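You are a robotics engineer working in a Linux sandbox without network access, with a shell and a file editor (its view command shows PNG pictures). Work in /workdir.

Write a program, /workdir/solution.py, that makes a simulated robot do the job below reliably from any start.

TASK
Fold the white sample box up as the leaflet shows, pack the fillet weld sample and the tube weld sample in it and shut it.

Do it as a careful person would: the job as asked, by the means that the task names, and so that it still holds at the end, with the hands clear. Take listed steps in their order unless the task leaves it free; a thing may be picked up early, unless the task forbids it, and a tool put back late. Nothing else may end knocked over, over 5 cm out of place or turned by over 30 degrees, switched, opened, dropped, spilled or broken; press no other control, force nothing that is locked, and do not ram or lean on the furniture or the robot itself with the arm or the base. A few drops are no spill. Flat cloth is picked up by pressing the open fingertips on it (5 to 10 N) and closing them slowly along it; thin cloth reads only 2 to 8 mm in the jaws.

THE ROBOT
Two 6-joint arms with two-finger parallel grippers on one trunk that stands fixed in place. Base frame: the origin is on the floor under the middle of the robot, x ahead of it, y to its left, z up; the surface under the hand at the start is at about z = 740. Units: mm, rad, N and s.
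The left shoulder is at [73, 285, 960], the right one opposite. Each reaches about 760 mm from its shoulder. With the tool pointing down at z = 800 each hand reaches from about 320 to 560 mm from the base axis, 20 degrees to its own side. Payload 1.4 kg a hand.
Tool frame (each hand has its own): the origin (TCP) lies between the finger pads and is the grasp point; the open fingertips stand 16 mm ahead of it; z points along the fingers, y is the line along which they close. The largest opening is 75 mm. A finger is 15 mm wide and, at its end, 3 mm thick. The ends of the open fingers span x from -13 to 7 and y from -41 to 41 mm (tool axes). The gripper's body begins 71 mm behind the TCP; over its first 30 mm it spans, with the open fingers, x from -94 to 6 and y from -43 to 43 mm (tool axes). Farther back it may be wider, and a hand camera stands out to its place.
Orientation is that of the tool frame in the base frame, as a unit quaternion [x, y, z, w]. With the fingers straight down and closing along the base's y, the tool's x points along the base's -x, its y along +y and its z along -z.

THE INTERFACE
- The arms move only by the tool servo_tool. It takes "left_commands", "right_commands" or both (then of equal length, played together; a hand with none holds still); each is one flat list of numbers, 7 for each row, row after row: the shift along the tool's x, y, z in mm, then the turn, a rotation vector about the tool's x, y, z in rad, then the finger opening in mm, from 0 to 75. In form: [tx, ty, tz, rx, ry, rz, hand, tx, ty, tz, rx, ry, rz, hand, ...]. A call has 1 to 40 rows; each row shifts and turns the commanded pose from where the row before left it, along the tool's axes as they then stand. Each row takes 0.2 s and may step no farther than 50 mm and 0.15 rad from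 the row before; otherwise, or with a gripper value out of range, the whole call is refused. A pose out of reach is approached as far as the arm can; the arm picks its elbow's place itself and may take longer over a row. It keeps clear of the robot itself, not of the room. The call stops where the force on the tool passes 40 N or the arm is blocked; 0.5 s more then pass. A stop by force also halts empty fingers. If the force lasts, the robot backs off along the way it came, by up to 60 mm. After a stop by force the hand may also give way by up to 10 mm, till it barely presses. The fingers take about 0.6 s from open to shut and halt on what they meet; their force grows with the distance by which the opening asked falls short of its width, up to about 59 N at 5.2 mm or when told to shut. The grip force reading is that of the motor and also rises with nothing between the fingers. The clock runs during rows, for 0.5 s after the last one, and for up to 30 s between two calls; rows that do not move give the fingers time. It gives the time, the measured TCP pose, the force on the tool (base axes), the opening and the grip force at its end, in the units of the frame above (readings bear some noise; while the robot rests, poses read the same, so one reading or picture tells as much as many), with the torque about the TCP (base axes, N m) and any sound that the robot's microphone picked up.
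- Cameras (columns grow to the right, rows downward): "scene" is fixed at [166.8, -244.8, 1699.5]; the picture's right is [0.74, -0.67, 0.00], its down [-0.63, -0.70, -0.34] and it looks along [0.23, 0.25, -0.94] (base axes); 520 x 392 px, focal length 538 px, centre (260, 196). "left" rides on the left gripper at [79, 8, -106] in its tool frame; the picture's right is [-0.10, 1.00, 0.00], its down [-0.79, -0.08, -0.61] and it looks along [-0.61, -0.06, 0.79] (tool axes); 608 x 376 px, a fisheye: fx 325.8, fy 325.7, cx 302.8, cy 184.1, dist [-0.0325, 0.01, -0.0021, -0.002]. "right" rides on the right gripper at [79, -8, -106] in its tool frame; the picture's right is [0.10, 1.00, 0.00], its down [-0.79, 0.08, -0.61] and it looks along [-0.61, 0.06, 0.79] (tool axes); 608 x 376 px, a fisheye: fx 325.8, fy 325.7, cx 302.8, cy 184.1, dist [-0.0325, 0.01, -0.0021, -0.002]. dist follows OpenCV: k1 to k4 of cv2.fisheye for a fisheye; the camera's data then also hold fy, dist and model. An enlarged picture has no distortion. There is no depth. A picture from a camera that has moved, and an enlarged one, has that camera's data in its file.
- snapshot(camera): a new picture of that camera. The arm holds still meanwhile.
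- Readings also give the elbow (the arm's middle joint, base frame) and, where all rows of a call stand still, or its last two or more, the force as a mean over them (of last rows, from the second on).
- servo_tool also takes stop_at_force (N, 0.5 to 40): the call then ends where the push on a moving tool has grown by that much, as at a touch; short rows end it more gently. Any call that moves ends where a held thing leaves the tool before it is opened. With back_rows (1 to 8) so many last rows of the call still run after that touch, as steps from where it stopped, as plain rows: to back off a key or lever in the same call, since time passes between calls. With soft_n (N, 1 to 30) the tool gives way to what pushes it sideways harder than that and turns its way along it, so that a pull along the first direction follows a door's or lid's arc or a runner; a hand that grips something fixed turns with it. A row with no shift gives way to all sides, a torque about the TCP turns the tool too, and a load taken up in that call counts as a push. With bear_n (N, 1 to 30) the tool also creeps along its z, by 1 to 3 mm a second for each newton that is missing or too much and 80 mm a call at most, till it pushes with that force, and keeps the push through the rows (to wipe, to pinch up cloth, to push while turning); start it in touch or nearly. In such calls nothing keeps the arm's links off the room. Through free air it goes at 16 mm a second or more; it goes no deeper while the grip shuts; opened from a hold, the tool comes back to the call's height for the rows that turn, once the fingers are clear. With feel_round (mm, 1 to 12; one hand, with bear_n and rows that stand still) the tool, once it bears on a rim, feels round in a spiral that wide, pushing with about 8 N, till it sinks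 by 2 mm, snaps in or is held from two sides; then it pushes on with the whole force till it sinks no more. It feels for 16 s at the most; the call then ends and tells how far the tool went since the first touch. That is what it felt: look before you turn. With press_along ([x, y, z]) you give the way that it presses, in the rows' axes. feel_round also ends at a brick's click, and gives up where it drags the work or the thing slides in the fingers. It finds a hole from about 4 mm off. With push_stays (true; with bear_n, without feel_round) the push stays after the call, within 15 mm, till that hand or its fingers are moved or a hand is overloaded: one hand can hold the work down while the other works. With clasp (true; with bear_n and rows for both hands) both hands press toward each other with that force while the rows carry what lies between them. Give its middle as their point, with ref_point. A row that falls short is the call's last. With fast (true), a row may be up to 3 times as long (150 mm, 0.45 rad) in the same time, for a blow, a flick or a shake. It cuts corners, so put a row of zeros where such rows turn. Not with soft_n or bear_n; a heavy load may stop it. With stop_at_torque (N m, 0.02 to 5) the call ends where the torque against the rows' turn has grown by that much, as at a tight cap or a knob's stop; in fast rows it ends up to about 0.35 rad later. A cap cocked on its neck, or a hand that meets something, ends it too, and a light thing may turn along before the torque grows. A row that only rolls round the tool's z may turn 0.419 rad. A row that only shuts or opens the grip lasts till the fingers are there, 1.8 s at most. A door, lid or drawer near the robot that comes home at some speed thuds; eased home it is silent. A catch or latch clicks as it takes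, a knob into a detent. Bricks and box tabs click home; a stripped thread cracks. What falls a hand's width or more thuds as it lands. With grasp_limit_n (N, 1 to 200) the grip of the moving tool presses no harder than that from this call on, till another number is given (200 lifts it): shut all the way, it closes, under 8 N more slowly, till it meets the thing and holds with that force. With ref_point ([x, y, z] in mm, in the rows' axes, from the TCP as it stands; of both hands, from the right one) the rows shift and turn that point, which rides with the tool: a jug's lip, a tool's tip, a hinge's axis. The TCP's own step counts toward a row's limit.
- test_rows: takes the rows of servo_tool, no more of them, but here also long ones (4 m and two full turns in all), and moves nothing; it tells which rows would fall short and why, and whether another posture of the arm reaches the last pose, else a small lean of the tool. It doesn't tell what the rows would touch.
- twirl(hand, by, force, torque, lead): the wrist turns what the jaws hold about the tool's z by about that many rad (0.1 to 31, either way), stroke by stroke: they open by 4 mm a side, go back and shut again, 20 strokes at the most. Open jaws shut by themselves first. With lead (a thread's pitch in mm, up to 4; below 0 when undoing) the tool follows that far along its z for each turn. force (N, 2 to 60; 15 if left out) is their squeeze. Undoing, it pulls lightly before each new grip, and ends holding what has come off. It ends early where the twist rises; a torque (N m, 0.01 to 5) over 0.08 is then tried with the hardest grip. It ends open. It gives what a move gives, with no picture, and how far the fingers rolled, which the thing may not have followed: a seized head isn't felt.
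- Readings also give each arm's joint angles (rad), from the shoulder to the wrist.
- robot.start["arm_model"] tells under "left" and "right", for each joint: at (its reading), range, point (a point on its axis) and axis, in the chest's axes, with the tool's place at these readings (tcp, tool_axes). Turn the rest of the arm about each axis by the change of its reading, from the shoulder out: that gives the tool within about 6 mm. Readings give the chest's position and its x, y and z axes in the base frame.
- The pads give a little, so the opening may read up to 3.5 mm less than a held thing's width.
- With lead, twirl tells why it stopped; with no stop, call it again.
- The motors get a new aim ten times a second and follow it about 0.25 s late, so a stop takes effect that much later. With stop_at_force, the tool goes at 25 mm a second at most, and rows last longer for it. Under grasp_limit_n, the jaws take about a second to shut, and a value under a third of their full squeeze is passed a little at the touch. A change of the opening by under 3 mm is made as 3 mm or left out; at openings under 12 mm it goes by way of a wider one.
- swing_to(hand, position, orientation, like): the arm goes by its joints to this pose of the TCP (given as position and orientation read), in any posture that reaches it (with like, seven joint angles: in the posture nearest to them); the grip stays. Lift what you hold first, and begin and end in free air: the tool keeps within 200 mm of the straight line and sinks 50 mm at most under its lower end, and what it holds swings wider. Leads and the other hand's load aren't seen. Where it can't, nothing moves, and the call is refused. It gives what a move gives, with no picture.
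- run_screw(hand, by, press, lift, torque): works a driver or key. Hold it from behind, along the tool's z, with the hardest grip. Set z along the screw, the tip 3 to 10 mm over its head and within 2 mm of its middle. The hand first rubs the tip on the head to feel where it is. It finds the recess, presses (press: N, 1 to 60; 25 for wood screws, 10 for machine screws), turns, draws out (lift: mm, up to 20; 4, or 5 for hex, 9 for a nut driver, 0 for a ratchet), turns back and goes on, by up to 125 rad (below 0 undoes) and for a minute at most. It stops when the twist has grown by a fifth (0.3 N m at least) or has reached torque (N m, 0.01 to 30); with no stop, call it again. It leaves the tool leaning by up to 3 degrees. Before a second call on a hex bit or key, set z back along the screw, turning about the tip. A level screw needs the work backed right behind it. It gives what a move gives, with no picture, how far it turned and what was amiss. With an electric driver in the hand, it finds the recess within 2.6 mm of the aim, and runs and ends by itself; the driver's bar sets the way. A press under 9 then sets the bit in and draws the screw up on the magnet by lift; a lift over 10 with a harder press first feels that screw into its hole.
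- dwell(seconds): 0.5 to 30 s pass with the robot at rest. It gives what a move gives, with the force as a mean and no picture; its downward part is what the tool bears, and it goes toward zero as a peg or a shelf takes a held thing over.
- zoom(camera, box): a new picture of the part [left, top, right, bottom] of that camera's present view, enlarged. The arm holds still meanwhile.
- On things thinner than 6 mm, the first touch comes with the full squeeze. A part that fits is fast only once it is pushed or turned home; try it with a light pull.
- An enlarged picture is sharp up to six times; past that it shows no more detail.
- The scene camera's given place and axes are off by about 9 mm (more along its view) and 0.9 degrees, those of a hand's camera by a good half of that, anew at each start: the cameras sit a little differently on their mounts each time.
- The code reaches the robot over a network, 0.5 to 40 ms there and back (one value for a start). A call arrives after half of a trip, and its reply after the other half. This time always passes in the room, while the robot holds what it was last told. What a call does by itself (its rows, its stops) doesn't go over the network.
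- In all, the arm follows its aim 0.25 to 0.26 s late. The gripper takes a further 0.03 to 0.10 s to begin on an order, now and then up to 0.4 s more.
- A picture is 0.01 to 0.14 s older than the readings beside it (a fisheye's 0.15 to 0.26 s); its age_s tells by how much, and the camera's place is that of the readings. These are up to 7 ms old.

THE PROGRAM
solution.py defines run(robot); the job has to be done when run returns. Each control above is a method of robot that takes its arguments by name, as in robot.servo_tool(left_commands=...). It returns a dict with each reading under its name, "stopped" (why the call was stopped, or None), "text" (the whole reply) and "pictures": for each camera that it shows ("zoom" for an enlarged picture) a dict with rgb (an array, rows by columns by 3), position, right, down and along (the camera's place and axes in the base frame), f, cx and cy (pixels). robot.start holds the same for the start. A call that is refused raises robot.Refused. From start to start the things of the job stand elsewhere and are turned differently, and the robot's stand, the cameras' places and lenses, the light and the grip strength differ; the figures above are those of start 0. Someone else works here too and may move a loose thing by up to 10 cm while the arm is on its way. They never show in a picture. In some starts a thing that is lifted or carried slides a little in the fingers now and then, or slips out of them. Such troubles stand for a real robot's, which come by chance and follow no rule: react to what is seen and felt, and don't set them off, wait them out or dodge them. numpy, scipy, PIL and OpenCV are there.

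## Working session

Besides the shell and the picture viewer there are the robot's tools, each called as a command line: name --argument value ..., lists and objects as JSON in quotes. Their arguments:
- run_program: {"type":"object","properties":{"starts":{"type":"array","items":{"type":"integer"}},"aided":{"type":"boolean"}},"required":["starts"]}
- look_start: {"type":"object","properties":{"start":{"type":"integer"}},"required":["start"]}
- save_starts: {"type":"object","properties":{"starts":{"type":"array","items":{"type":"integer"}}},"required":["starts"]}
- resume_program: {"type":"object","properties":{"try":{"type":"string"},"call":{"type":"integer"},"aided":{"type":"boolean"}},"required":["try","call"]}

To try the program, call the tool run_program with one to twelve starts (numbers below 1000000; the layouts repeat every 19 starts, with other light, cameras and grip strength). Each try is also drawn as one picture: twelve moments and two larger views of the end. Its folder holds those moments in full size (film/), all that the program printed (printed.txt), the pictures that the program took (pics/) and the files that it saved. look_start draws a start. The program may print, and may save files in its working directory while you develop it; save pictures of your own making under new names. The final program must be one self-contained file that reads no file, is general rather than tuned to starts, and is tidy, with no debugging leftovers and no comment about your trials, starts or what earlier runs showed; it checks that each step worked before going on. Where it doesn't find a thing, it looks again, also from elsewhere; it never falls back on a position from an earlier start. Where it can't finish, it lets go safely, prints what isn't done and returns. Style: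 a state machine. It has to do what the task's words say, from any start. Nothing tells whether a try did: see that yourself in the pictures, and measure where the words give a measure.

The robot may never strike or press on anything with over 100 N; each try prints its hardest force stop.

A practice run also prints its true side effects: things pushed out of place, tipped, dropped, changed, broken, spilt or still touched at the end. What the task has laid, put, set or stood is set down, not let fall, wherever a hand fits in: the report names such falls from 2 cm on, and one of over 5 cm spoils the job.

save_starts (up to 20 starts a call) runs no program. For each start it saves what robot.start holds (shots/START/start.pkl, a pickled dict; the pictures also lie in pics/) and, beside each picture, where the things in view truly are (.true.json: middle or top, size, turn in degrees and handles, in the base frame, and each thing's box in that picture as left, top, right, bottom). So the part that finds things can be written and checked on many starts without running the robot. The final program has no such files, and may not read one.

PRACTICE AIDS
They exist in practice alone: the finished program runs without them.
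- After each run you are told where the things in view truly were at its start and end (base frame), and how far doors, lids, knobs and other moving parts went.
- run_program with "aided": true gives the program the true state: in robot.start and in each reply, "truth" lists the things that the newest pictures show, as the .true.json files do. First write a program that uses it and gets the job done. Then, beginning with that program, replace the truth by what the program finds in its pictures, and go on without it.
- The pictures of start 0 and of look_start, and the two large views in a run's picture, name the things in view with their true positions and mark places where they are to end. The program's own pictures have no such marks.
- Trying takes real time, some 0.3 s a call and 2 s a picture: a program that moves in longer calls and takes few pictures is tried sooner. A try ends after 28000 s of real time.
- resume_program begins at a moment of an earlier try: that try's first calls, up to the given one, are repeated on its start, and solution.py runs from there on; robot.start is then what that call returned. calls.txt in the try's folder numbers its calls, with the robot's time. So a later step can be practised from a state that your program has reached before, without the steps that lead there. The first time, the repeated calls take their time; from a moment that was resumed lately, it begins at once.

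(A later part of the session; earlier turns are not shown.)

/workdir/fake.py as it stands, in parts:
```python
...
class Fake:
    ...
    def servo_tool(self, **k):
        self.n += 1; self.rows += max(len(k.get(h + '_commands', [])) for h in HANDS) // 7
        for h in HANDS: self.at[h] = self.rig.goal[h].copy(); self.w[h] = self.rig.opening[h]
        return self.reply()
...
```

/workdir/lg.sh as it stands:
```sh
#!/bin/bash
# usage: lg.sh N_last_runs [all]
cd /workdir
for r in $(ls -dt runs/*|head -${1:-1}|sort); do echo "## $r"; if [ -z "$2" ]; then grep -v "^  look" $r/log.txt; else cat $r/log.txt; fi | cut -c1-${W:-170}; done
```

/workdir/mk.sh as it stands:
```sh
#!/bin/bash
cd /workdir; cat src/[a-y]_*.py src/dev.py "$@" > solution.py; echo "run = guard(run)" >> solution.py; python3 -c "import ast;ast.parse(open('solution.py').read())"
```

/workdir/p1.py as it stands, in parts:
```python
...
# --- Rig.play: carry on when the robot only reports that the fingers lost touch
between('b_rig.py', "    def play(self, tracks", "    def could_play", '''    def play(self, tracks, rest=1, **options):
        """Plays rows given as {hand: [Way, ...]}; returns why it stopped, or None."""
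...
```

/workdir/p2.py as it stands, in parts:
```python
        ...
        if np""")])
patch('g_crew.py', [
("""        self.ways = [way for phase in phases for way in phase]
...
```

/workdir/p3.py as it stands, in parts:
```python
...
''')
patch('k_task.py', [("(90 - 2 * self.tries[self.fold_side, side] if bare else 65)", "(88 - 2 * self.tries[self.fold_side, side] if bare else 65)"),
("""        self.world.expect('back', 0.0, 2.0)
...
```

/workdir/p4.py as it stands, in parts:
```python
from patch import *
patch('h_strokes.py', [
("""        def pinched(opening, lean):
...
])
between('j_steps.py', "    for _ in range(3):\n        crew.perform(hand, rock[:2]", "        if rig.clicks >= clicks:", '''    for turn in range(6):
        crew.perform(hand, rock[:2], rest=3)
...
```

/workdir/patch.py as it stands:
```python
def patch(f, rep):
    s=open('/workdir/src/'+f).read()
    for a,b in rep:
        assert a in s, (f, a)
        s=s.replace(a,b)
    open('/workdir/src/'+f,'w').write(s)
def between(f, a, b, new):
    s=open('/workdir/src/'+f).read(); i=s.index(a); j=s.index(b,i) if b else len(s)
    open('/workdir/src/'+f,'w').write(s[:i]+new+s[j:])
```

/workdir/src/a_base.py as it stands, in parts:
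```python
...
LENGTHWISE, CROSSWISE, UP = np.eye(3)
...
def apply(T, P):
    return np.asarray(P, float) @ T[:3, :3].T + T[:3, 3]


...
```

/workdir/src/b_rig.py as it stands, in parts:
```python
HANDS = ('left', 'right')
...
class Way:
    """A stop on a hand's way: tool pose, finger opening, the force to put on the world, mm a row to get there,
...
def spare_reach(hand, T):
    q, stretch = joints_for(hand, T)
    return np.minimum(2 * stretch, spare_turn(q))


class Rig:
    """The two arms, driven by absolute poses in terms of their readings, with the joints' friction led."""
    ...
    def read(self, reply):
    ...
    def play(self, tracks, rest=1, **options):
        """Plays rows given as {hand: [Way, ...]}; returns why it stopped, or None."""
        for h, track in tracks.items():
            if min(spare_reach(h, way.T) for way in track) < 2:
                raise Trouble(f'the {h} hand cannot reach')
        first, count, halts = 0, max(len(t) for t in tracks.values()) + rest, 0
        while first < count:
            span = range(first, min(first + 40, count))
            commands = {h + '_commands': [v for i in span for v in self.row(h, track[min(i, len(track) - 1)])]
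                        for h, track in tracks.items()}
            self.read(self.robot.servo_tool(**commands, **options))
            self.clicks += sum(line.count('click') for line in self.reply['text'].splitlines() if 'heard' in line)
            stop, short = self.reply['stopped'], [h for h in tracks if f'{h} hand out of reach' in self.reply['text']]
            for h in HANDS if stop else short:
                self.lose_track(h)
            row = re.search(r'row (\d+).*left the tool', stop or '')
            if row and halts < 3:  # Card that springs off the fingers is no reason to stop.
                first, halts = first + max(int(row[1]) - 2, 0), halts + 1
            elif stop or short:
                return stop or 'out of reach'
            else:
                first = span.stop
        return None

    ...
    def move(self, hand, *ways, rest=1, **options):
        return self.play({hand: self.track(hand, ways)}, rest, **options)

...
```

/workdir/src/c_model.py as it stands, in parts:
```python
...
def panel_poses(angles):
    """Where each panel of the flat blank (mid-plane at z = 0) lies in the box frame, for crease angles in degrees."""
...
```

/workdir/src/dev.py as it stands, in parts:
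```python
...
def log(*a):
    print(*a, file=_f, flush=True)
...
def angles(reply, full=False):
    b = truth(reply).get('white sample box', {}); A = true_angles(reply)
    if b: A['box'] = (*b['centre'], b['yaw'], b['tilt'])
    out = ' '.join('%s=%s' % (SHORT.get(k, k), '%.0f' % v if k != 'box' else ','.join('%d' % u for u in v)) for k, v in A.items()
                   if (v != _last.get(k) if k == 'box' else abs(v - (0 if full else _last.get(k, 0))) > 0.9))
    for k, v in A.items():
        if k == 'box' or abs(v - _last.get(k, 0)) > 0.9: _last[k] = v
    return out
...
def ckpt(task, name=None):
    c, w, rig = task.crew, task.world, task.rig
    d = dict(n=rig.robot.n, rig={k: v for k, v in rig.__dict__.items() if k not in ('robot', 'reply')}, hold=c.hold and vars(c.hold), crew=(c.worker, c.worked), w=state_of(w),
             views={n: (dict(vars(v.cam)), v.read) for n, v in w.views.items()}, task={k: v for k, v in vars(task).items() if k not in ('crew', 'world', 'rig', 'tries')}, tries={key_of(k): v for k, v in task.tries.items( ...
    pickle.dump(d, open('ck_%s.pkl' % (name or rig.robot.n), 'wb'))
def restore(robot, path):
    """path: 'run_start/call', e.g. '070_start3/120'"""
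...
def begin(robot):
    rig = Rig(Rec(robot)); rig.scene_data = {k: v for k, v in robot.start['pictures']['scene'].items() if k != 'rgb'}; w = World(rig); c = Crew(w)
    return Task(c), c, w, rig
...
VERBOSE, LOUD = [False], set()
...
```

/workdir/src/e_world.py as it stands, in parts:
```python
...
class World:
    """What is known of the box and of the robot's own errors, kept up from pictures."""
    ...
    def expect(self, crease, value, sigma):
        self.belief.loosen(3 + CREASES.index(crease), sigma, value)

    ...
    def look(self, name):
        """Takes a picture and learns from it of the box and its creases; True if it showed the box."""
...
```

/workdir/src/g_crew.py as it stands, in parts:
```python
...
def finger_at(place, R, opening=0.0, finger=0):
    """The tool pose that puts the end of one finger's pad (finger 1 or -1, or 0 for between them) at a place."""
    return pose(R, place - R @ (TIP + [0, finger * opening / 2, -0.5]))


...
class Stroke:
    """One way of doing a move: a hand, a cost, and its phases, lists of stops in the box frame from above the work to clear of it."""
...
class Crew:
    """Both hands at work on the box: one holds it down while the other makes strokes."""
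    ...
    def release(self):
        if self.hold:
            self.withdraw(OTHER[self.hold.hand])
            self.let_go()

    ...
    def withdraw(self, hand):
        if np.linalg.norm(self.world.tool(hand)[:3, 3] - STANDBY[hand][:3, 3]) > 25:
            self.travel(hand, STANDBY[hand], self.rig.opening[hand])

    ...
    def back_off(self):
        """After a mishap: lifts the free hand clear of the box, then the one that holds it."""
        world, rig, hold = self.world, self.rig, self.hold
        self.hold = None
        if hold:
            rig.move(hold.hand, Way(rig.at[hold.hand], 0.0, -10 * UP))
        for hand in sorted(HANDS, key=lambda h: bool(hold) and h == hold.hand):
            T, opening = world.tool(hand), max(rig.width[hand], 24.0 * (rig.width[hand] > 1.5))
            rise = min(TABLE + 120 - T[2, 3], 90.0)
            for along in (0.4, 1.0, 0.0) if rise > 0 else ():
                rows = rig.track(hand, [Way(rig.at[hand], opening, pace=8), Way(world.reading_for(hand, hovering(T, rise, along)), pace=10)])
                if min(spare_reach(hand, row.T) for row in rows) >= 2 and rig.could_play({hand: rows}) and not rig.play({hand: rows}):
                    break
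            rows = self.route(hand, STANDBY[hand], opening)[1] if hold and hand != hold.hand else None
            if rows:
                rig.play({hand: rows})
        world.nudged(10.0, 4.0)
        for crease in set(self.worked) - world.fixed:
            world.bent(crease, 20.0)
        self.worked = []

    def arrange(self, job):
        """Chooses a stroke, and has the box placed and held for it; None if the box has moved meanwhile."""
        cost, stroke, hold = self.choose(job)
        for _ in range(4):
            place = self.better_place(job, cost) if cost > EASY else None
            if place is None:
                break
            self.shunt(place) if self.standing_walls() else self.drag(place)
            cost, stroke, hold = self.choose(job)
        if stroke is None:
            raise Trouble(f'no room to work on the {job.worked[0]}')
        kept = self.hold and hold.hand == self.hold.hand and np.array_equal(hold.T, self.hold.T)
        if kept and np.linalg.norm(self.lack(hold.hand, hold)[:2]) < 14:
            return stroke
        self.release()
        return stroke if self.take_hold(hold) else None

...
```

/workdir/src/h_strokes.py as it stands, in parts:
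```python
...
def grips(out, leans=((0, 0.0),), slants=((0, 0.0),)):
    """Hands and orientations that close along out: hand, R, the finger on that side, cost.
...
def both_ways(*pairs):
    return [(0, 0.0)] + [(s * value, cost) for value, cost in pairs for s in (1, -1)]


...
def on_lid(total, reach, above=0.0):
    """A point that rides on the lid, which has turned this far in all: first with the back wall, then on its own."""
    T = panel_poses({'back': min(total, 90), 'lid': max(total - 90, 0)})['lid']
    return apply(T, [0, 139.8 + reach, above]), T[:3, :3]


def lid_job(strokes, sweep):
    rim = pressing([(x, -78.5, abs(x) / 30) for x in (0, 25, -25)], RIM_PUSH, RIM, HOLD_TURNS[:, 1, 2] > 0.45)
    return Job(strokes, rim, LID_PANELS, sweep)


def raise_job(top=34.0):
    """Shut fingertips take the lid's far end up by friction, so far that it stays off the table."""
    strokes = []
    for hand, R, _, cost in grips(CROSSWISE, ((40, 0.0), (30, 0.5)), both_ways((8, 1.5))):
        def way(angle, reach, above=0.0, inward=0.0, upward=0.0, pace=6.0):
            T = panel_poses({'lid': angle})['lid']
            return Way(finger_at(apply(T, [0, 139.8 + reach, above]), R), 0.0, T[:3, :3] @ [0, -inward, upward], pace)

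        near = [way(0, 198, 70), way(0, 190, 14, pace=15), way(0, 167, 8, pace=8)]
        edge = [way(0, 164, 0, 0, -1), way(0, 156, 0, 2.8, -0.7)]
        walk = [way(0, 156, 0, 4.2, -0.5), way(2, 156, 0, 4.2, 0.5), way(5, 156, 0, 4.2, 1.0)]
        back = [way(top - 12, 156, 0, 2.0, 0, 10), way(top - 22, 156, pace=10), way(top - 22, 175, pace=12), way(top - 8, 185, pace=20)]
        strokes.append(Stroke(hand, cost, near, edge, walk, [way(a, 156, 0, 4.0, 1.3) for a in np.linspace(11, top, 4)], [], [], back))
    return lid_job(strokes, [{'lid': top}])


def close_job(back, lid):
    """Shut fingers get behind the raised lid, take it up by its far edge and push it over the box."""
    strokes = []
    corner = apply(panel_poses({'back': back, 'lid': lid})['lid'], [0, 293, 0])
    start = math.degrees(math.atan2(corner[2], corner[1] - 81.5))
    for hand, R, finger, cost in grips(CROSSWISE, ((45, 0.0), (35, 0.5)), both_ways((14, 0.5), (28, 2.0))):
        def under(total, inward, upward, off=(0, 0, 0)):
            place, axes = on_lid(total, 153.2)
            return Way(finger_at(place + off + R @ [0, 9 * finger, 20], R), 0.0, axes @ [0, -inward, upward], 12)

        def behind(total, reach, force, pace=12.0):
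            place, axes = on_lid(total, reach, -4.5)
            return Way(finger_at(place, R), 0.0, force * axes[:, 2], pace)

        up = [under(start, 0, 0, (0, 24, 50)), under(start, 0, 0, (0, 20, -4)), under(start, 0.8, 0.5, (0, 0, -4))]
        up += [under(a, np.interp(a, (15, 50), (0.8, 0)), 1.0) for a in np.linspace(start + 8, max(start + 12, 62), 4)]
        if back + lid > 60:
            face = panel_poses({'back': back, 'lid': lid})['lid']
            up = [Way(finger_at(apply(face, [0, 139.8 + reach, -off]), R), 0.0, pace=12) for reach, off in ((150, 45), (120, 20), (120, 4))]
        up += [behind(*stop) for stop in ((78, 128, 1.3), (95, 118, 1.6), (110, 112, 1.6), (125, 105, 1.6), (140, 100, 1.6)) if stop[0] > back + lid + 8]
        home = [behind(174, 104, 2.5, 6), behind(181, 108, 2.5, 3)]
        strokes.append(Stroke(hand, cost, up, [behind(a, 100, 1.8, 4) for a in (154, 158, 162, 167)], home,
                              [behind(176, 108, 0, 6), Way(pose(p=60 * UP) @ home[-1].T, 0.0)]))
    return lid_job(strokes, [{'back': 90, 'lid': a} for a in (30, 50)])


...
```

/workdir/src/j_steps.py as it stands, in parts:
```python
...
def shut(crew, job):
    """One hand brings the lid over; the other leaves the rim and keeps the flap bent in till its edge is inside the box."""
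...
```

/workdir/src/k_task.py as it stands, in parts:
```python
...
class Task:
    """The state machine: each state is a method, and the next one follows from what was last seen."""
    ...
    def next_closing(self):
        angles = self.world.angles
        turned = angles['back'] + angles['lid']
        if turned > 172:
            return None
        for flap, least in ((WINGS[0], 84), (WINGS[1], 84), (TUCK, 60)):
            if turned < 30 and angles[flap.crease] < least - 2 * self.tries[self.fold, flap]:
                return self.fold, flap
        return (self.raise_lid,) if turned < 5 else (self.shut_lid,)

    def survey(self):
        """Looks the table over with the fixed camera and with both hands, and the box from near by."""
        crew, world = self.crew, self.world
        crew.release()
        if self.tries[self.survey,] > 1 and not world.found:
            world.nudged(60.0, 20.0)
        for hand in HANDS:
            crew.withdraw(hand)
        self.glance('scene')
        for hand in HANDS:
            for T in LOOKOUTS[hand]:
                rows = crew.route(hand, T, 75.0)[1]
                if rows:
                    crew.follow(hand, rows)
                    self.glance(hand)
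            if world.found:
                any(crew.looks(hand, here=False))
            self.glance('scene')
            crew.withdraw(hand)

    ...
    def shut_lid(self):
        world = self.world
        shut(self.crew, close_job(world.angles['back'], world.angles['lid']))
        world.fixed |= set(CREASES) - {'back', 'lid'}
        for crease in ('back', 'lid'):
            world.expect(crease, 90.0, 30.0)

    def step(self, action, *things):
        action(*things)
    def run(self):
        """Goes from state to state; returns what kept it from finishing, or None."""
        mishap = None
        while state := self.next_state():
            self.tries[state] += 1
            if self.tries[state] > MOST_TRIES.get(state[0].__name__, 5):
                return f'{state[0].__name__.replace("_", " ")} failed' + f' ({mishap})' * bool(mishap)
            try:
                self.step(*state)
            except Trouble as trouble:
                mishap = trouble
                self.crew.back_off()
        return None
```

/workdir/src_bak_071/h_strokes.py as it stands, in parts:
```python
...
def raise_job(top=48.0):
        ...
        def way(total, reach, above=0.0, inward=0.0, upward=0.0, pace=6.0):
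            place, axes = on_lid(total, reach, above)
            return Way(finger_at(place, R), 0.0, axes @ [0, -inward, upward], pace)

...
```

```bash
cd /workdir && cp -r src src_bak_077 && python3 - <<'E'
from patch import *
between('h_strokes.py','def raise_job','def close_job','''def raise_job(top=50.0):
    """Shut fingertips take the lid's far end up by friction, so far that it stays off the table."""
    strokes = []
    for hand, R, _, cost in grips(CROSSWISE, ((40, 0.0), (30, 0.5)), both_ways((8, 1.5))):
        def way(total, reach, above=0.0, inward=0.0, upward=0.0, pace=6.0):
            place, axes = on_lid(total, reach, above)
            return Way(finger_at(place, R), 0.0, axes @ [0, -inward, upward], pace)

        near = [way(0, 198, 70), way(0, 190, 14, pace=15), way(0, 167, 8, pace=8)]
        edge = [way(0, 164, 0, 0, -1), way(0, 156, 0, 2.8, -0.7)]
        walk = [way(0, 156, 0, 3.8, -0.5), way(2, 156, 0, 3.8, 0.5), way(5, 156, 0, 3.4, 1.0)]
        up = [way(a, 156, 0, 3.0, 1.0, 10) for a in np.linspace(12, top, 4)]
        back = [way(top - 14, 156, 0, 1.5, 0, 12), way(top - 28, 156, pace=12), way(top - 30, 180, pace=12), way(top - 18, 195, pace=20)]
        strokes.append(Stroke(hand, cost, near, edge, walk, [], up, [], back))
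    return lid_job(strokes, [{'back': top}])


def lid_corner(angles):
    return apply(panel_poses(angles)['lid'], [0, 293, 0])


''')
patch('h_strokes.py',[("corner = apply(panel_poses({'back': back, 'lid': lid})['lid'], [0, 293, 0])","corner = lid_corner({'back': back, 'lid': lid})"),
("under(start, 0, 0, (0, 24, 50)), under(start, 0, 0, (0, 20, -4))","under(start, 0, 0, (0, 48, 50)), under(start, 0, 0, (0, 30, -2), 16), under(start, 0, 0, (0, 18, -4), 6)"),
("def under(total, inward, upward, off=(0, 0, 0)):","def under(total, inward, upward, off=(0, 0, 0), pace=12.0):"),
("axes @ [0, -inward, upward], 12)","axes @ [0, -inward, upward], pace)")])
patch('k_task.py',[("return (self.raise_lid,) if turned < 5 else (self.shut_lid,)","return (self.raise_lid,) if turned < 30 and lid_corner(angles)[2] < 22 else (self.shut_lid,)"),
("""            world.expect(crease, 90.0, 30.0)

    def step""","""            world.expect(crease, 90.0, 100.0)
        world.look('scene')

    def step"""),
("""        mishap = None
        while""","""        mishap = None
        while"""),
])
patch('j_steps.py',[("""    crew.withdraw(hand)
    crew.worker = hold.hand""","""    crew.withdraw(hand)
    crew.withdraw(hold.hand)
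    crew.worker = hold.hand""")])
E
cat > exp21.py <<'E'


def run(robot):
    task, c, w, rig = restore(robot, '073_start12/643')
    LOUD.add('shut_lid')
    why = task.run()
    ckpt(task, 'end')
    log('END t%d cpu%d' % (rig.robot.t, _time.process_time()), why, angles(rig.reply, True))
E
./mk.sh exp21.py
```

```text
(no output)
```

resume_program --try "runs/073_start12" --call 643 --aided true

```text
start 12: the program ran to its end; ended at 1192 s after 47 calls; force stops 0; side effects: none; picture: runs/078_start12/film.png
truly, at the start (base frame, mm): white sample box middle [295.0, 54.0, 741.0], turned 19.0 degrees; fillet weld sample middle [500.0, -217.0, 749.0], turned 67.0 degrees; white sample box inside top [294.0, 56.0, 743.0], turned 19.0 degrees; tube weld sample middle [545.0, -108.0, 751.0], turned -10.0 degrees; white sample box back wall middle [259.0, 159.0, 741.0], turned to -0.0 degrees (shut 90.0, open 0.0); white sample box right side middle [395.0, 89.0, 741.0], turned to -0.0 degrees (shut 90.0, open 0.0); white sample box right back ear middle [359.0, 191.0, 741.0], turned to 0.0 degrees (shut 90.0, open 0.0); white sample box inner wall middle [353.0, -111.0, 741.0], turned to -0.0 degrees (shut 90.0, open 0.0); white sample box wall top middle [342.0, -81.0, 741.0], turned to -0.0 degrees (shut 90.0, open 0.0); white sample box front wall middle [331.0, -50.0, 741.0], turned to -0.0 degrees (shut 90.0, open 0.0); white sample box left side middle [195.0, 20.0, 741.0], turned to -0.0 degrees (shut 90.0, open 0.0); white sample box left back ear middle [160.0, 121.0, 741.0], turned to 0.0 degrees (shut 90.0, open 0.0); white sample box left front ear middle [231.0, -82.0, 741.0], turned to -0.0 degrees (shut 90.0, open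 0.0); white sample box right front ear middle [430.0, -12.0, 741.0], turned to -0.0 degrees (shut 90.0, open 0.0); white sample box lid middle [224.0, 259.0, 741.0], turned to -0.0 degrees (shut 90.0, open 0.0); white sample box right lid wing middle [312.0, 293.0, 741.0], turned to 0.0 degrees (shut 90.0, open 0.0)
truly, at the end (base frame, mm): white sample box middle [407.0, -101.0, 741.0], turned 1.0 degrees; white sample box inside top [407.0, -99.0, 743.0], turned 1.0 degrees; tube weld sample middle [442.0, -100.0, 754.0], turned 92.0 degrees; white sample box wall top middle [409.0, -179.0, 800.0], turned to 88.4 degrees (shut 90.0, open 0.0); white sample box left front ear middle [362.0, -180.0, 771.0], turned to 89.6 degrees (shut 90.0, open 0.0); white sample box front wall middle [409.0, -183.0, 771.0], turned to 89.5 degrees (shut 90.0, open 0.0); white sample box lid flap middle [409.0, -171.0, 775.0], turned to 87.6 degrees (shut 90.0, open 0.0); white sample box inner wall middle [409.0, -175.0, 771.0], turned to 90.9 degrees (shut 90.0, open 0.0); white sample box left lid wing middle [335.0, -99.0, 777.0], turned to 90.2 degrees (shut 90.0, open 0.0); white sample box left side middle [331.0, -102.0, 771.0], turned to 89.7 degrees (shut 90.0, open 0.0); white sample box lid middle [407.0, -94.0, 799.0], turned to 92.2 degrees (shut 90.0, open 0.0); large ball finial middle [396.0, 570.0, 766.0], turned -90.0 degrees; white sample box right lid wing middle [479.0, -96.0, 777.0], turned to 90.0 degrees (shut 90.0, open 0.0); white sample box right side middle [483.0, -99.0, 771.0], turned to 90.3 degrees (shut 90.0, open 0.0); small ball finial middle [466.0, 570.0, 760.0], turned -90.0 degrees; white sample box left back ear middle [358.0, -23.0,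 771.0], turned to 89.5 degrees (shut 90.0, open 0.0)
truly, parts that move: white sample box back wall turns from 90 (shut) to 0 (open) degrees: -0 at the start, -0 to 90.5 on the way, 87.8 at the end; white sample box right side turns from 90 (shut) to 0 (open) degrees: -0 at the start, -0 to 90.3 on the way, 90.3 at the end; white sample box right back ear turns from 90 (shut) to 0 (open) degrees: 0 at the start, 0 to 90.5 on the way, 89.5 at the end; white sample box inner wall turns from 90 (shut) to 0 (open) degrees: -0 at the start, -0 to 90.9 on the way, 90.9 at the end; white sample box wall top turns from 90 (shut) to 0 (open) degrees: -0 at the start, -0 to 88.5 on the way, 88.4 at the end; white sample box front wall turns from 90 (shut) to 0 (open) degrees: -0 at the start, -0 to 90.4 on the way, 89.5 at the end; white sample box left side turns from 90 (shut) to 0 (open) degrees: -0 at the start, -0 to 89.8 on the way, 89.7 at the end; white sample box left back ear turns from 90 (shut) to 0 (open) degrees: 0 at the start, 0 to 91.8 on the way, 89.5 at the end
```

```bash
cd /workdir && ./lg.sh 1 all
```

```text
## runs/078_start12
STATE 643 t0 cpu0 raise_lid
  look 649 r 0.95/99 err [-14  -6  -1] 
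  look 654 l 0.82/197 err [-14  -5  -1] 
 job 655 l z[ 0 -6 -8] x[-10   0   0] hold [  0 -78] z[ 0  5 -8] 
   under: S+=90 S-=90 be+=90 be-=92 fe-=90 F=90 T=88 I=91 L=3 w+=90 w-=91 fl=74 box=407,-101,741,1,0 | rise   | top [ 1 -4  1]  L=13
  look 665 l 0.87/181 err [-16  -8  -1] 
  = L=-1 | est S+=91 S-=89 be+=91 be-=92 fe+=90 fe-=90 F=89 T=88 I=92 B=10 w+=91 w-=90 fl=74
STATE 665 t1146 cpu3 shut_lid
  look 668 l 0.78/195 err [-15  -7  -1] L+3 
 job 669 l z[ 0 -7 -7] x[-10   0   0] hold [  0 -78] z[ 0  5 -8] 
   . l tip [  1.1   3.9 133.2] w 0 miss [-1  4 -6] felt [ 0 -1 -2] | B=90 L=47
   . r tip [   3.7 -116.    94.3] w 0 miss [-4  1  0] felt [ 0  1 -1] | F=90
   . l tip [  1.1  -8.  109.2] w 0 miss [-1  2 -2] felt [ 0 -1 -2] | L=62
   . r tip [  1.7 -69.9  94.4] w 0 miss [-2 -3 -2] felt [0 2 0] | fl=99
   & l tip [ 1.1 -9.7 99.8] w 0 miss [-1  0  2] felt [ 0 -1 -1] | B=87 L=71 fl=100
   & r tip [  1.  -68.4  83. ] w 0 miss [-1 -4 -2] felt [ 0  1 -1] | 
   & l tip [  1.  -11.   93.4] w 0 miss [-1 -1  2] felt [ 0 -2 -2] | B=86 L=76
   & r tip [  1.4 -68.3  75.9] w 0 miss [-1 -5 -3] felt [ 0  1 -1] | 
   & l tip [  1.1 -13.8  84.2] w 0 miss [-1 -1  2] felt [ 0 -1 -2] | be+=89 L=80 fl=97
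   & r tip [  0.8 -71.4  74.2] w 0 miss [-1 -4 -2] felt [ 0  2 -1] | 
   . r tip [   3.5 -122.9  121.5] w 0 miss [-3  1 -1] felt [ 0  1 -1] | fl=94
   . l tip [  1.1 -17.4  69.3] w 0 miss [-1 -4  6] felt [ 0 -2 -2] | B=88 L=88 fl=91
   . l tip [  1.1 -22.3  72.7] w 0 miss [-1  1  2] felt [ 0 -1  1] | 
   . l tip [  3.4 -29.7  69.8] w 0 miss [-3  3 -7] felt [ 0 -2  0] | 
   . l tip [  2.1 -28.2  62.4] w 0 miss [-2  2  0] felt [ 0 -1 -3] | L=92 fl=88
   . l tip [  4.3 -26.9 125.3] w 0 miss [-4  0 -3] felt [ 0 -2 -1] | 
  look 689 s 0.95/76 err [-16  -6   0] be-+3 L-6 fl-13 B? 
  look 690 r 0.60/208 err [-15  -6   0] be-+3 L-5 fl-13 
  = be-=90 | est B=92 L=87
END t1191 cpu6 None S+=90 S-=90 be-=90 fe-=90 F=90 T=88 I=91 L=92 w+=90 w-=90 fl=88
```

```bash
cd /workdir && python3 - <<'E'
from patch import *
patch('g_crew.py',[('''    def arrange(self, job):''','''    def retire(self):
        """Lets go of the box and takes both hands away from it."""
        for _ in range(3):
            try:
                self.release()
                for hand in HANDS:
                    self.withdraw(hand)
                return
            except Trouble:
                self.back_off()

    def arrange(self, job):'''),
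('''        if hold:
            rig.move(hold.hand, Way(rig.at[hold.hand], 0.0, -10 * UP))
''','''        if hold and spare_reach(hold.hand, rig.at[hold.hand]) >= 2:
            rig.play({hold.hand: [Way(rig.at[hold.hand], 0.0, -10 * UP)] * 3})
''')])
patch('b_rig.py',[('''            self.read(self.robot.servo_tool(**commands, **options))
''','''            self.read(self.robot.servo_tool(**commands, **options))
''')])
open('src/l_run.py','w').write('''

def run(robot):
    crew = Crew(World(Rig(robot)))
    undone = Task(crew).run()
    crew.retire()
    print(f'Not done: {undone}.' if undone else 'The box is folded, packed and shut.')
''')
E
cat > exp19.py <<'E'


def run(robot):
    task, c, w, rig = begin(robot)
    why = task.run()
    ckpt(task, 'end')
    c.retire()
    log('END t%d cpu%d' % (rig.robot.t, _time.process_time()), why, angles(rig.reply, True))
E
./mk.sh exp19.py
```

```text
(no output)
```

run_program --starts '[0,3,4,6]' --aided true

```text
start 0: the program ran to its end; ended at 137 s after 87 calls; force stops 0; side effects: none; picture: runs/079_start0/film.png
truly, at the start (base frame, mm): white sample box middle [299.0, 5.0, 741.0], turned 30.0 degrees; fillet weld sample middle [330.0, -248.0, 749.0], turned 37.0 degrees; white sample box inside top [298.0, 6.0, 743.0], turned 30.0 degrees; tube weld sample middle [493.0, -227.0, 751.0], turned -8.0 degrees; white sample box back wall middle [244.0, 101.0, 741.0], turned to -0.0 degrees (shut 90.0, open 0.0); white sample box left side middle [207.0, -48.0, 741.0], turned to -0.0 degrees (shut 90.0, open 0.0); white sample box right side middle [390.0, 57.0, 741.0], turned to -0.0 degrees (shut 90.0, open 0.0); white sample box left back ear middle [154.0, 46.0, 741.0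], turned to 0.0 degrees (shut 90.0, open 0.0); white sample box front wall middle [354.0, -92.0, 741.0], turned to -0.0 degrees (shut 90.0, open 0.0); white sample box right back ear middle [337.0, 150.0, 741.0], turned to 0.0 degrees (shut 90.0, open 0.0); white sample box left front ear middle [261.0, -141.0, 741.0], turned to -0.0 degrees (shut 90.0, open 0.0); white sample box wall top middle [370.0, -120.0, 741.0], turned to -0.0 degrees (shut 90.0, open 0.0); white sample box right front ear middle [444.0, -36.0, 741.0], turned to -0.0 degrees (shut 90.0, open 0.0); white sample box lid middle [191.0, 192.0, 741.0], turned to -0.0 degrees (shut 90.0, open 0.0); white sample box inner wall middle [386.0, -147.0, 741.0], turned to -0.0 degrees (shut 90.0, open 0.0); white sample box left lid wing middle [108.0, 148.0, 741.0], turned to 0.0 degrees (shut 90.0, open 0.0)
truly, at the end (base frame, mm): white sample box middle [297.0, 5.0, 742.0], turned 31.0 degrees; fillet weld sample middle [330.0, -248.0, 749.0], turned 37.0 degrees; white sample box inside top [296.0, 6.0, 743.0], turned 31.0 degrees; tube weld sample middle [493.0, -227.0, 751.0], turned -8.0 degrees; white sample box left side middle [206.0, -49.0, 742.0], turned to 0.0 degrees (shut 90.0, open 0.0); white sample box front wall middle [354.0, -90.0, 742.0], turned to 0.0 degrees (shut 90.0, open 0.0); white sample box right side middle [362.0, 44.0, 771.0], turned to 90.9 degrees (shut 90.0, open 0.0); white sample box left front ear middle [262.0, -142.0, 742.0], turned to 0.0 degrees (shut 90.0, open 0.0); white sample box wall top middle [370.0, -118.0, 742.0], turned to -0.0 degrees (shut 90.0, open 0.0); white sample box right front ear middle [430.0, -33.0, 771.0], turned to -39.3 degrees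 (shut 90.0, open 0.0); white sample box inner wall middle [387.0, -146.0, 742.0], turned to -0.0 degrees (shut 90.0, open 0.0); white sample box back wall middle [240.0, 100.0, 742.0], turned to 0.0 degrees (shut 90.0, open 0.0); white sample box left back ear middle [151.0, 43.0, 742.0], turned to 0.0 degrees (shut 90.0, open 0.0); white sample box right back ear middle [327.0, 140.0, 771.0], turned to -39.3 degrees (shut 90.0, open 0.0); white sample box right lid wing middle [266.0, 242.0, 741.0], turned to -0.0 degrees (shut 90.0, open 0.0); white sample box lid flap middle [135.0, 277.0, 741.0], turned to 0.0 degrees (shut 90.0, open 0.0)
truly, parts that move: white sample box back wall turns from 90 (shut) to 0 (open) degrees: -0 at the start, -0 to -0 on the way, 0 at the end; white sample box left side turns from 90 (shut) to 0 (open) degrees: -0 at the start, -0 to -0 on the way, 0 at the end; white sample box right side turns from 90 (shut) to 0 (open) degrees: -0 at the start, -0 to 160.7 on the way, 90.9 at the end; white sample box left back ear turns from 90 (shut) to 0 (open) degrees: 0 at the start, 0 to 0 on the way, 0 at the end; white sample box front wall turns from 90 (shut) to 0 (open) degrees: -0 at the start, -0 to -0 on the way, 0 at the end; white sample box right back ear turns from 90 (shut) to 0 (open) degrees: 0 at the start, -76.7 to 0 on the way, -39.3 at the end; white sample box left front ear turns from 90 (shut) to 0 (open) degrees: -0 at the start, -0 to -0 on the way, 0 at the end; white sample box wall top turns from 90 (shut) to 0 (open) degrees: -0 at the start, -0 to -0 on the way, -0 at the end

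start 3: the program ran to its end; ended at 1030 s after 545 calls; force stops 0; side effects: none; picture: runs/079_start3/film.png
truly, at the start (base frame, mm): white sample box middle [408.0, 189.0, 741.0], turned 11.0 degrees; fillet weld sample middle [671.0, 43.0, 749.0], turned 39.0 degrees; white sample box inside top [408.0, 190.0, 743.0], turned 11.0 degrees; tube weld sample middle [470.0, -90.0, 751.0], turned 3.0 degrees; white sample box left side middle [304.0, 169.0, 741.0], turned to -0.0 degrees (shut 90.0, open 0.0); white sample box left front ear middle [325.0, 63.0, 741.0], turned to -0.0 degrees (shut 90.0, open 0.0); white sample box left back ear middle [284.0, 274.0, 741.0], turned to 0.0 degrees (shut 90.0, open 0.0); white sample box inner wall middle [441.0, 17.0, 741.0], turned to -0.0 degrees (shut 90.0, open 0.0); white sample box front wall middle [429.0, 80.0, 741.0], turned to -0.0 degrees (shut 90.0, open 0.0); white sample box wall top middle [435.0, 48.0, 741.0], turned to -0.0 degrees (shut 90.0, open 0.0); white sample box back wall middle [387.0, 297.0, 741.0], turned to -0.0 degrees (shut 90.0, open 0.0); white sample box right side middle [512.0, 209.0, 741.0], turned to -0.0 degrees (shut 90.0, open 0.0); white sample box left lid wing middle [274.0, 386.0, 741.0], turned to 0.0 degrees (shut 90.0, open 0.0); white sample box right front ear middle [532.0, 103.0, 741.0], turned to -0.0 degrees (shut 90.0, open 0.0); white sample box right back ear middle [491.0, 314.0, 741.0], turned to 0.0 degrees (shut 90.0, open 0.0); white sample box lid middle [367.0, 401.0, 741.0], turned to 0.0 degrees (shut 90.0, open 0.0)
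truly, at the end (base frame, mm): white sample box middle [402.0, -92.0, 741.0], turned 1.0 degrees; fillet weld sample middle [371.0, -89.0, 752.0], turned 90.0 degrees; white sample box inside top [402.0, -90.0, 743.0], turned 1.0 degrees; tube weld sample middle [433.0, -88.0, 754.0], turned 92.0 degrees; white sample box wall top middle [403.0, -170.0, 800.0], turned to 82.7 degrees (shut 90.0, open 0.0); white sample box lid flap middle [396.0, 225.0, 742.0], turned to 0.4 degrees (shut 90.0, open 0.0); white sample box front wall middle [403.0, -174.0, 771.0], turned to 89.6 degrees (shut 90.0, open 0.0); white sample box inner wall middle [403.0, -167.0, 772.0], turned to 96.5 degrees (shut 90.0, open 0.0); white sample box left lid wing middle [326.0, 126.0, 764.0], turned to 91.3 degrees (shut 90.0, open 0.0); white sample box left side middle [325.0, -93.0, 771.0], turned to 89.5 degrees (shut 90.0, open 0.0); white sample box lid middle [397.0, 124.0, 741.0], turned to -0.0 degrees (shut 90.0, open 0.0); white sample box right lid wing middle [469.0, 129.0, 764.0], turned to 91.8 degrees (shut 90.0, open 0.0); white sample box right side middle [477.0, -91.0, 771.0], turned to 91.1 degrees (shut 90.0, open 0.0); white sample box left back ear middle [353.0, -14.0, 771.0], turned to 88.2 degrees (shut 90.0, open 0.0); white sample box back wall middle [399.0, 19.0, 741.0], turned to 0.0 degrees (shut 90.0, open 0.0); white sample box right back ear middle [447.0, -13.0, 770.0], turned to 90.7 degrees (shut 90.0, open 0.0)
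truly, parts that move: white sample box left side turns from 90 (shut) to 0 (open) degrees: -0 at the start, -0 to 150.5 on the way, 89.5 at the end; white sample box left front ear turns from 90 (shut) to 0 (open) degrees: -0 at the start, -42.7 to 128.8 on the way, 89.6 at the end; white sample box left back ear turns from 90 (shut) to 0 (open) degrees: 0 at the start, -33.6 to 131.7 on the way, 88.2 at the end; white sample box inner wall turns from 90 (shut) to 0 (open) degrees: -0 at the start, -0 to 105.8 on the way, 96.5 at the end; white sample box front wall turns from 90 (shut) to 0 (open) degrees: -0 at the start, -0.9 to 90.5 on the way, 89.6 at the end; white sample box wall top turns from 90 (shut) to 0 (open) degrees: -0 at the start, -0.2 to 98.3 on the way, 82.7 at the end; white sample box back wall turns from 90 (shut) to 0 (open) degrees: -0 at the start, -0.2 to 0.7 on the way, 0 at the end; white sample box right side turns from 90 (shut) to 0 (open) degrees: -0 at the start, -0 to 160 on the way, 91.1 at the end

start 4: the program ran to its end; ended at 1120 s after 528 calls; force stops 0; side effects: none; picture: runs/079_start4/film.png
truly, at the start (base frame, mm): white sample box middle [310.0, 110.0, 741.0], turned -33.0 degrees; fillet weld sample middle [454.0, -66.0, 749.0], turned -171.0 degrees; white sample box inside top [311.0, 111.0, 743.0], turned -33.0 degrees; tube weld sample middle [575.0, -176.0, 751.0], turned -52.0 degrees; white sample box left side middle [221.0, 167.0, 741.0], turned to -0.0 degrees (shut 90.0, open 0.0); white sample box back wall middle [369.0, 203.0, 741.0], turned to -0.0 degrees (shut 90.0, open 0.0); white sample box right side middle [399.0, 53.0, 741.0], turned to -0.0 degrees (shut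 90.0, open 0.0); white sample box left back ear middle [279.0, 258.0, 741.0], turned to 0.0 degrees (shut 90.0, open 0.0); white sample box front wall middle [250.0, 17.0, 741.0], turned to -0.0 degrees (shut 90.0, open 0.0); white sample box inner wall middle [215.0, -38.0, 741.0], turned to -0.0 degrees (shut 90.0, open 0.0); white sample box right back ear middle [457.0, 144.0, 741.0], turned to 0.0 degrees (shut 90.0, open 0.0); white sample box wall top middle [233.0, -11.0, 741.0], turned to -0.0 degrees (shut 90.0, open 0.0); white sample box left front ear middle [163.0, 76.0, 741.0], turned to -0.0 degrees (shut 90.0, open 0.0); white sample box right front ear middle [341.0, -38.0, 741.0], turned to -0.0 degrees (shut 90.0, open 0.0); white sample box lid middle [426.0, 292.0, 741.0], turned to 0.0 degrees (shut 90.0, open 0.0); white sample box left lid wing middle [349.0, 346.0, 741.0], turned to 0.0 degrees (shut 90.0, open 0.0)
truly, at the end (base frame, mm): white sample box middle [385.0, 138.0, 742.0], turned -19.0 degrees; fillet weld sample middle [454.0, -66.0, 749.0], turned -171.0 degrees; white sample box inside top [385.0, 139.0, 743.0], turned -19.0 degrees; tube weld sample middle [575.0, -176.0, 751.0], turned -52.0 degrees; white sample box left back ear middle [365.0, 227.0, 772.0], turned to 90.5 degrees (shut 90.0, open 0.0); white sample box left lid wing middle [368.0, 376.0, 742.0], turned to 0.1 degrees (shut 90.0, open 0.0); white sample box left side middle [311.0, 164.0, 771.0], turned to 87.0 degrees (shut 90.0, open 0.0); white sample box back wall middle [421.0, 242.0, 741.0], turned to -0.0 degrees (shut 90.0, open 0.0); white sample box lid middle [456.0, 342.0, 741.0], turned to 0.0 degrees (shut 90.0, open 0.0); white sample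 box right back ear middle [456.0, 198.0, 771.0], turned to 86.6 degrees (shut 90.0, open 0.0); white sample box left front ear middle [313.0, 80.0, 772.0], turned to 90.2 degrees (shut 90.0, open 0.0); white sample box lid flap middle [489.0, 437.0, 742.0], turned to 0.0 degrees (shut 90.0, open 0.0); white sample box right side middle [458.0, 112.0, 771.0], turned to 89.0 degrees (shut 90.0, open 0.0); white sample box right lid wing middle [546.0, 314.0, 742.0], turned to 0.1 degrees (shut 90.0, open 0.0); white sample box inner wall middle [346.0, 27.0, 782.0], turned to 24.8 degrees (shut 90.0, open 0.0); white sample box right front ear middle [404.0, 49.0, 771.0], turned to 90.9 degrees (shut 90.0, open 0.0)
truly, parts that move: white sample box left side turns from 90 (shut) to 0 (open) degrees: -0 at the start, -0 to 150.2 on the way, 87 at the end; white sample box back wall turns from 90 (shut) to 0 (open) degrees: -0 at the start, -0.9 to 0.3 on the way, -0 at the end; white sample box right side turns from 90 (shut) to 0 (open) degrees: -0 at the start, -0 to 150.5 on the way, 89 at the end; white sample box left back ear turns from 90 (shut) to 0 (open) degrees: 0 at the start, -32.8 to 137.3 on the way, 90.5 at the end; white sample box front wall turns from 90 (shut) to 0 (open) degrees: -0 at the start, -0 to 91.5 on the way, 12.7 at the end; white sample box inner wall turns from 90 (shut) to 0 (open) degrees: -0 at the start, -36 to 122.9 on the way, 24.8 at the end; white sample box right back ear turns from 90 (shut) to 0 (open) degrees: 0 at the start, -35 to 139.3 on the way, 86.6 at the end; white sample box wall top turns from 90 (shut) to 0 (open) degrees: -0 at the start, -0.3 to 155.5 on the way, 94.1 at the end

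start 6: the program ran to its end; ended at 420 s after 311 calls; force stops 0; side effects: none; picture: runs/079_start6/film.png
truly, at the start (base frame, mm): white sample box middle [429.0, -124.0, 741.0], turned -33.0 degrees; fillet weld sample middle [257.0, -386.0, 749.0], turned -132.0 degrees; white sample box inside top [430.0, -122.0, 743.0], turned -33.0 degrees; tube weld sample middle [350.0, -452.0, 751.0], turned -60.0 degrees; white sample box inner wall middle [334.0, -271.0, 741.0], turned to -0.0 degrees (shut 90.0, open 0.0); white sample box wall top middle [352.0, -244.0, 741.0], turned to -0.0 degrees (shut 90.0, open 0.0); white sample box front wall middle [369.0, -217.0, 741.0], turned to -0.0 degrees (shut 90.0, open 0.0); white sample box right front ear middle [460.0, -271.0, 741.0], turned to -0.0 degrees (shut 90.0, open 0.0); white sample box left front ear middle [282.0, -158.0, 741.0], turned to -0.0 degrees (shut 90.0, open 0.0); white sample box left lid wing middle [468.0, 112.0, 741.0], turned to 0.0 degrees (shut 90.0, open 0.0); white sample box left back ear middle [398.0, 24.0, 741.0], turned to 0.0 degrees (shut 90.0, open 0.0); white sample box right side middle [518.0, -181.0, 741.0], turned to -0.0 degrees (shut 90.0, open 0.0); white sample box left side middle [340.0, -67.0, 741.0], turned to -0.0 degrees (shut 90.0, open 0.0); white sample box lid flap middle [600.0, 143.0, 741.0], turned to 0.0 degrees (shut 90.0, open 0.0); white sample box lid middle [545.0, 58.0, 741.0], turned to 0.0 degrees (shut 90.0, open 0.0); leaflet middle [668.0, -362.0, 873.0], turned -148.0 degrees
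truly, at the end (base frame, mm): white sample box middle [363.0, 118.0, 78.0], turned 151.0 degrees; fillet weld sample middle [257.0, -386.0, 749.0], turned -132.0 degrees; white sample box inside top [364.0, 119.0, 76.0], turned 151.0 degrees; tube weld sample middle [350.0, -452.0, 751.0], turned -60.0 degrees; leaflet middle [668.0, -362.0, 873.0], turned -148.0 degrees
truly, parts that move: white sample box inner wall turns from 90 (shut) to 0 (open) degrees: -0 at the start, -0 to -0 on the way, -0 at the end; white sample box wall top turns from 90 (shut) to 0 (open) degrees: -0 at the start, -0 to -0 on the way, 0 at the end; white sample box front wall turns from 90 (shut) to 0 (open) degrees: -0 at the start, -0 to -0 on the way, 0 at the end; white sample box right front ear turns from 90 (shut) to 0 (open) degrees: -0 at the start, -77.9 to -0 on the way, -38.9 at the end; white sample box left front ear turns from 90 (shut) to 0 (open) degrees: -0 at the start, -42.4 to -0 on the way, -20.9 at the end; white sample box left lid wing turns from 90 (shut) to 0 (open) degrees: 0 at the start, 0 to 0 on the way, 0 at the end; white sample box left back ear turns from 90 (shut) to 0 (open) degrees: 0 at the start, -34.6 to 0 on the way, -17.2 at the end; white sample box right side turns from 90 (shut) to 0 (open) degrees: -0 at the start, -0 to 161.1 on the way, 82.6 at the end
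```

```bash
cd /workdir; W=150 ./lg.sh 4 | grep -v "^ job\|^   under" | head -220
```

```text
## runs/079_start0
STATE 0 t0 cpu0 survey
 TROUBLE 33 no free way for the right hand
STATE 33 t30 cpu6 fold_side side+
  = S+=84 be+=-35 fe+=-35 | est S+=83 be+=-34 fe+=-33
STATE 65 t75 cpu10 fold_side side+
  = S+=91 be+=-39 fe+=-39 | est S+=90 be+=-39 fe+=-36
STATE 82 t98 cpu14 fold_side side-
 SHUNT [350.  70.  45.]
 TROUBLE 85 no free way for the right hand
STATE 87 t137 cpu46 fold_side side-
 SHUNT [350.  70.  45.]
 TROUBLE 87 no free way for the right hand
STATE 87 t137 cpu76 fold_side side-
 SHUNT [350.  70.  45.]
 TROUBLE 87 no free way for the right hand
STATE 87 t137 cpu105 fold_side side-
 SHUNT [350.  70.  45.]
 TROUBLE 87 no free way for the right hand
STATE 87 t137 cpu132 fold_side side-
 SHUNT [350.  70.  45.]
 TROUBLE 87 no free way for the right hand
END t137 cpu161 fold side failed (no free way for the right hand) S+=91 be+=-39 fe+=-39 box=297,5,742,31,0
## runs/079_start3
STATE 0 t0 cpu0 survey
STATE 35 t34 cpu5 fold_side side+
 DRAG [350.  175.   10.3]
  -> box=375,179,742,8,0
   !! call 57 servo_tool None :: the left upper arm leant on something, up to 6 N
   !! call 58 servo_tool None :: the left upper arm leant on something, up to 7 N
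   !! call 59 servo_tool None :: the left upper arm leant on something, up to 4 N
  = S+=81 be+=-6 fe+=-6 | est S+=81 be+=-6 fe+=-5
STATE 76 t102 cpu16 fold_side side+
  = S+=90 be+=-36 fe+=-36 | est S+=90 be+=-35 fe+=-35
STATE 94 t127 cpu19 fold_side side-
 SHUNT [350. 140. -30.]
  -> box=356,138,742,-29,0
  = S-=88 be-=-17 fe-=-21 box=357,137,741,-29,0 | est S-=88 be-=-17 fe-=-21
STATE 144 t223 cpu35 turn_ear back ear+
 SHUNT [350. 175.  15.]
  -> box=357,175,742,14,0
  = S+=89 be+=46 | est be+=46
STATE 171 t290 cpu47 squash_ear back ear+
  = S+=85 be+=91 | est S+=85 be+=92
STATE 179 t309 cpu48 turn_ear back ear-
 SHUNT [375. 175.   0.]
  -> S+=84 box=371,175,742,2,0
  = S-=82 be-=68 | est S-=82 be-=69
STATE 206 t367 cpu54 squash_ear back ear-
  = S-=75 be-=88 | est S-=76 be-=90
STATE 214 t388 cpu56 turn_ear front ear+
 SHUNT [350. 140. -15.]
  -> fe-=-19 box=355,142,742,-14,0
  = fe+=57 | est fe+=58
STATE 239 t449 cpu71 squash_ear front ear+
  = S+=82 fe+=91 | est S-=79 fe+=93 fe-=-18
STATE 252 t476 cpu75 turn_ear front ear-
 SHUNT [425. 140. -30.]
  -> S-=81 box=422,143,742,-30,0
  = S-=86 fe-=55 | est S-=86 fe-=56
STATE 283 t549 cpu94 squash_ear front ear-
  = S-=83 fe-=91 | est S-=83 fe-=92
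STATE 291 t568 cpu96 fold front
  = F=26 T=0 I=1 | est F=27
STATE 323 t616 cpu99 nudge side+
  = S+=91 | est S+=85
STATE 339 t646 cpu101 roll_front
   !! call 363 servo_tool stopped in row 3 (right hand): the held thing left the tool; the commanded pose is now the measured one :: stopped in row 3 
   !! call 370 servo_tool None :: heard: click, click
  = S-=89 fe+=90 fe-=90 F=90 T=83 I=97 box=422,144,741,-30,0 | est S+=90 S-=88 fe-=90 F=90 T=88 I=92
STATE 375 t711 cpu104 pack
STATE 403 t758 cpu110 pack
STATE 422 t786 cpu113 fold wing+
 SHUNT [375. -70.   0.]
  -> box=383,-62,741,1,0
  = w+=92 | est w+=92
STATE 460 t869 cpu135 fold wing-
 SHUNT [ 400. -105.    0.]
  -> box=401,-92,741,1,0
   !! call 497 servo_tool stopped in row 2 (right hand): the arm was blocked (hand on something outside); the commanded pose is now the measured one :
 TROUBLE 497 the right hand was stopped at its work: stopped in row 2 (right hand): the arm was blocked (hand on something outside); the commanded pos
  = w-=6 box=401,-92,741,1,0 | est w-=6
STATE 508 t972 cpu167 fold wing-
  = w-=91 | est w-=91
STATE 540 t1016 cpu169 fold flap
 TROUBLE 545 no free way for the right hand
STATE 545 t1030 cpu170 fold flap
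 TROUBLE 545 no free way for the right hand
STATE 545 t1030 cpu171 fold flap
 TROUBLE 545 no free way for the right hand
STATE 545 t1030 cpu172 fold flap
 TROUBLE 545 no free way for the right hand
STATE 545 t1030 cpu173 fold flap
 TROUBLE 545 no free way for the right hand
END t1030 cpu174 fold failed (no free way for the right hand) S+=91 S-=90 be+=91 be-=88 fe+=90 F=90 T=83 I=96 w+=92 w-=91 box=402,-92,741,1,0
## runs/079_start4
STATE 0 t0 cpu0 survey
STATE 35 t33 cpu5 fold_side side+
  = S+=88 be+=-18 fe+=-21 | est S+=88 be+=-17 fe+=-21
STATE 68 t84 cpu11 fold_side side-
 SHUNT [325.  70. -30.]
  -> S+=86 box=320,69,742,-30,0
  = S-=88 be-=-16 fe-=-21 | est S-=88 be-=-17 fe-=-21
STATE 118 t169 cpu20 turn_ear back ear+
  = S+=84 be+=58 box=320,69,742,-31,0 | est S+=85 be+=58
STATE 133 t203 cpu23 squash_ear back ear+
  = S+=82 be+=91 box=321,69,742,-31,0 | est S+=82 be+=91
STATE 141 t222 cpu25 turn_ear back ear-
  = S-=86 be-=46 | est be-=46
STATE 148 t237 cpu28 squash_ear back ear-
  = S-=84 be-=91 | est be-=92
STATE 156 t254 cpu29 turn_ear front ear+
  = S+=87 fe+=57 | est S+=86 fe+=58
STATE 178 t293 cpu33 squash_ear front ear+
  = S+=82 fe+=91 | est S+=82 fe+=92
STATE 186 t312 cpu36 turn_ear front ear-
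 SHUNT [350. 210. -15.]
  -> box=351,200,742,-16,0
  = S-=88 fe-=47 | est S-=88 fe-=48
STATE 209 t360 cpu41 squash_ear front ear-
  = S-=81 fe-=90 | est S-=81 fe-=92
STATE 218 t379 cpu42 fold front
 SHUNT [400. 210.   0.]
  -> S-=84 box=390,202,742,0,0
  = F=28 T=1 I=1 | est S-=85 F=28
STATE 257 t443 cpu49 nudge side+
 TROUBLE 262 no free way for the right hand
STATE 262 t454 cpu50 roll_front
 SHUNT [350. 245. -15.]
  -> box=353,233,742,-15,0
   !! call 288 servo_tool stopped in row 3 (right hand): the held thing left the tool; the commanded pose is now the measured one :: stopped in row 3 
   !! call 291 servo_tool stopped in row 2 (right hand): the held thing left the tool; the commanded pose is now the measured one :: stopped in row 2 
  = S+=88 S-=88 fe+=88 fe-=88 F=52 T=41 I=70 box=352,233,742,-14,0 | est S+=89 S-=88 fe+=6 fe-=-3 F=40 T=63 I=63
STATE 351 t630 cpu74 turn_ear front ear+
 SHUNT [375. 140. -15.]
  -> box=375,140,742,-16,0
  = fe-=90 F=48 | est fe+=50 F=43
STATE 396 t827 cpu197 squash_ear front ear+
  = fe+=91 F=41 box=376,140,742,-16,0 | est fe+=90 fe-=90
STATE 415 t862 cpu206 roll_front
  = S+=84 F=52 | est S+=85 F=52 T=41 I=41
STATE 457 t933 cpu219 roll_front
  = S+=92 S-=87 be+=86 F=13 T=94 I=25 box=384,138,741,-19,0 | est S+=90 fe+=-57 fe-=93 F=80 T=2 I=3
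STATE 517 t1095 cpu237 turn_ear front ear+
 TROUBLE 517 no room to work on the front ear+
STATE 522 t1108 cpu240 turn_ear front ear+
 TROUBLE 522 no room to work on the front ear+
STATE 524 t1112 cpu243 turn_ear front ear+
 TROUBLE 524 no room to work on the front ear+
END t1119 cpu247 turn ear failed (no room to work on the front ear+) S+=89 S-=87 be+=87 be-=90 fe+=91 fe-=90 I=25 box=385,138,742,-19,0
## runs/079_start6
STATE 0 t0 cpu0 survey
STATE 35 t31 cpu5 fold_side side+
 DRAG [350.  -70.  -31.2]
  -> box=360,-84,742,-39,0
  = S+=89 be+=-39 fe+=-39 | est S+=89 be+=-38 fe+=-39
STATE 78 t99 cpu16 fold_side side-
  = S-=88 be-=-17 fe-=-21 | est S-=88 be-=-17 fe-=-22
STATE 117 t164 cpu21 turn_ear back ear+
 SHUNT [375. -70.   0.]
  -> S+=88 box=371,-79,742,-2,0
  = S+=83 be+=59 box=371,-79,741,-2,0 | est S+=84 be+=60
STATE 140 t239 cpu47 squash_ear back ear+
  = be+=90 | est be+=90
STATE 148 t257 cpu49 turn_ear back ear-
   !! call 158 servo_tool None :: heard: thud
 TROUBLE 182 the box is not where it was
STATE 184 t310 cpu57 survey
STATE 211 t333 cpu61 survey
STATE 236 t353 cpu66 survey
STATE 261 t375 cpu73 survey
STATE 286 t397 cpu80 survey
END t419 cpu87 survey failed (the box is not where it was) box=363,118,78,151,168
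```

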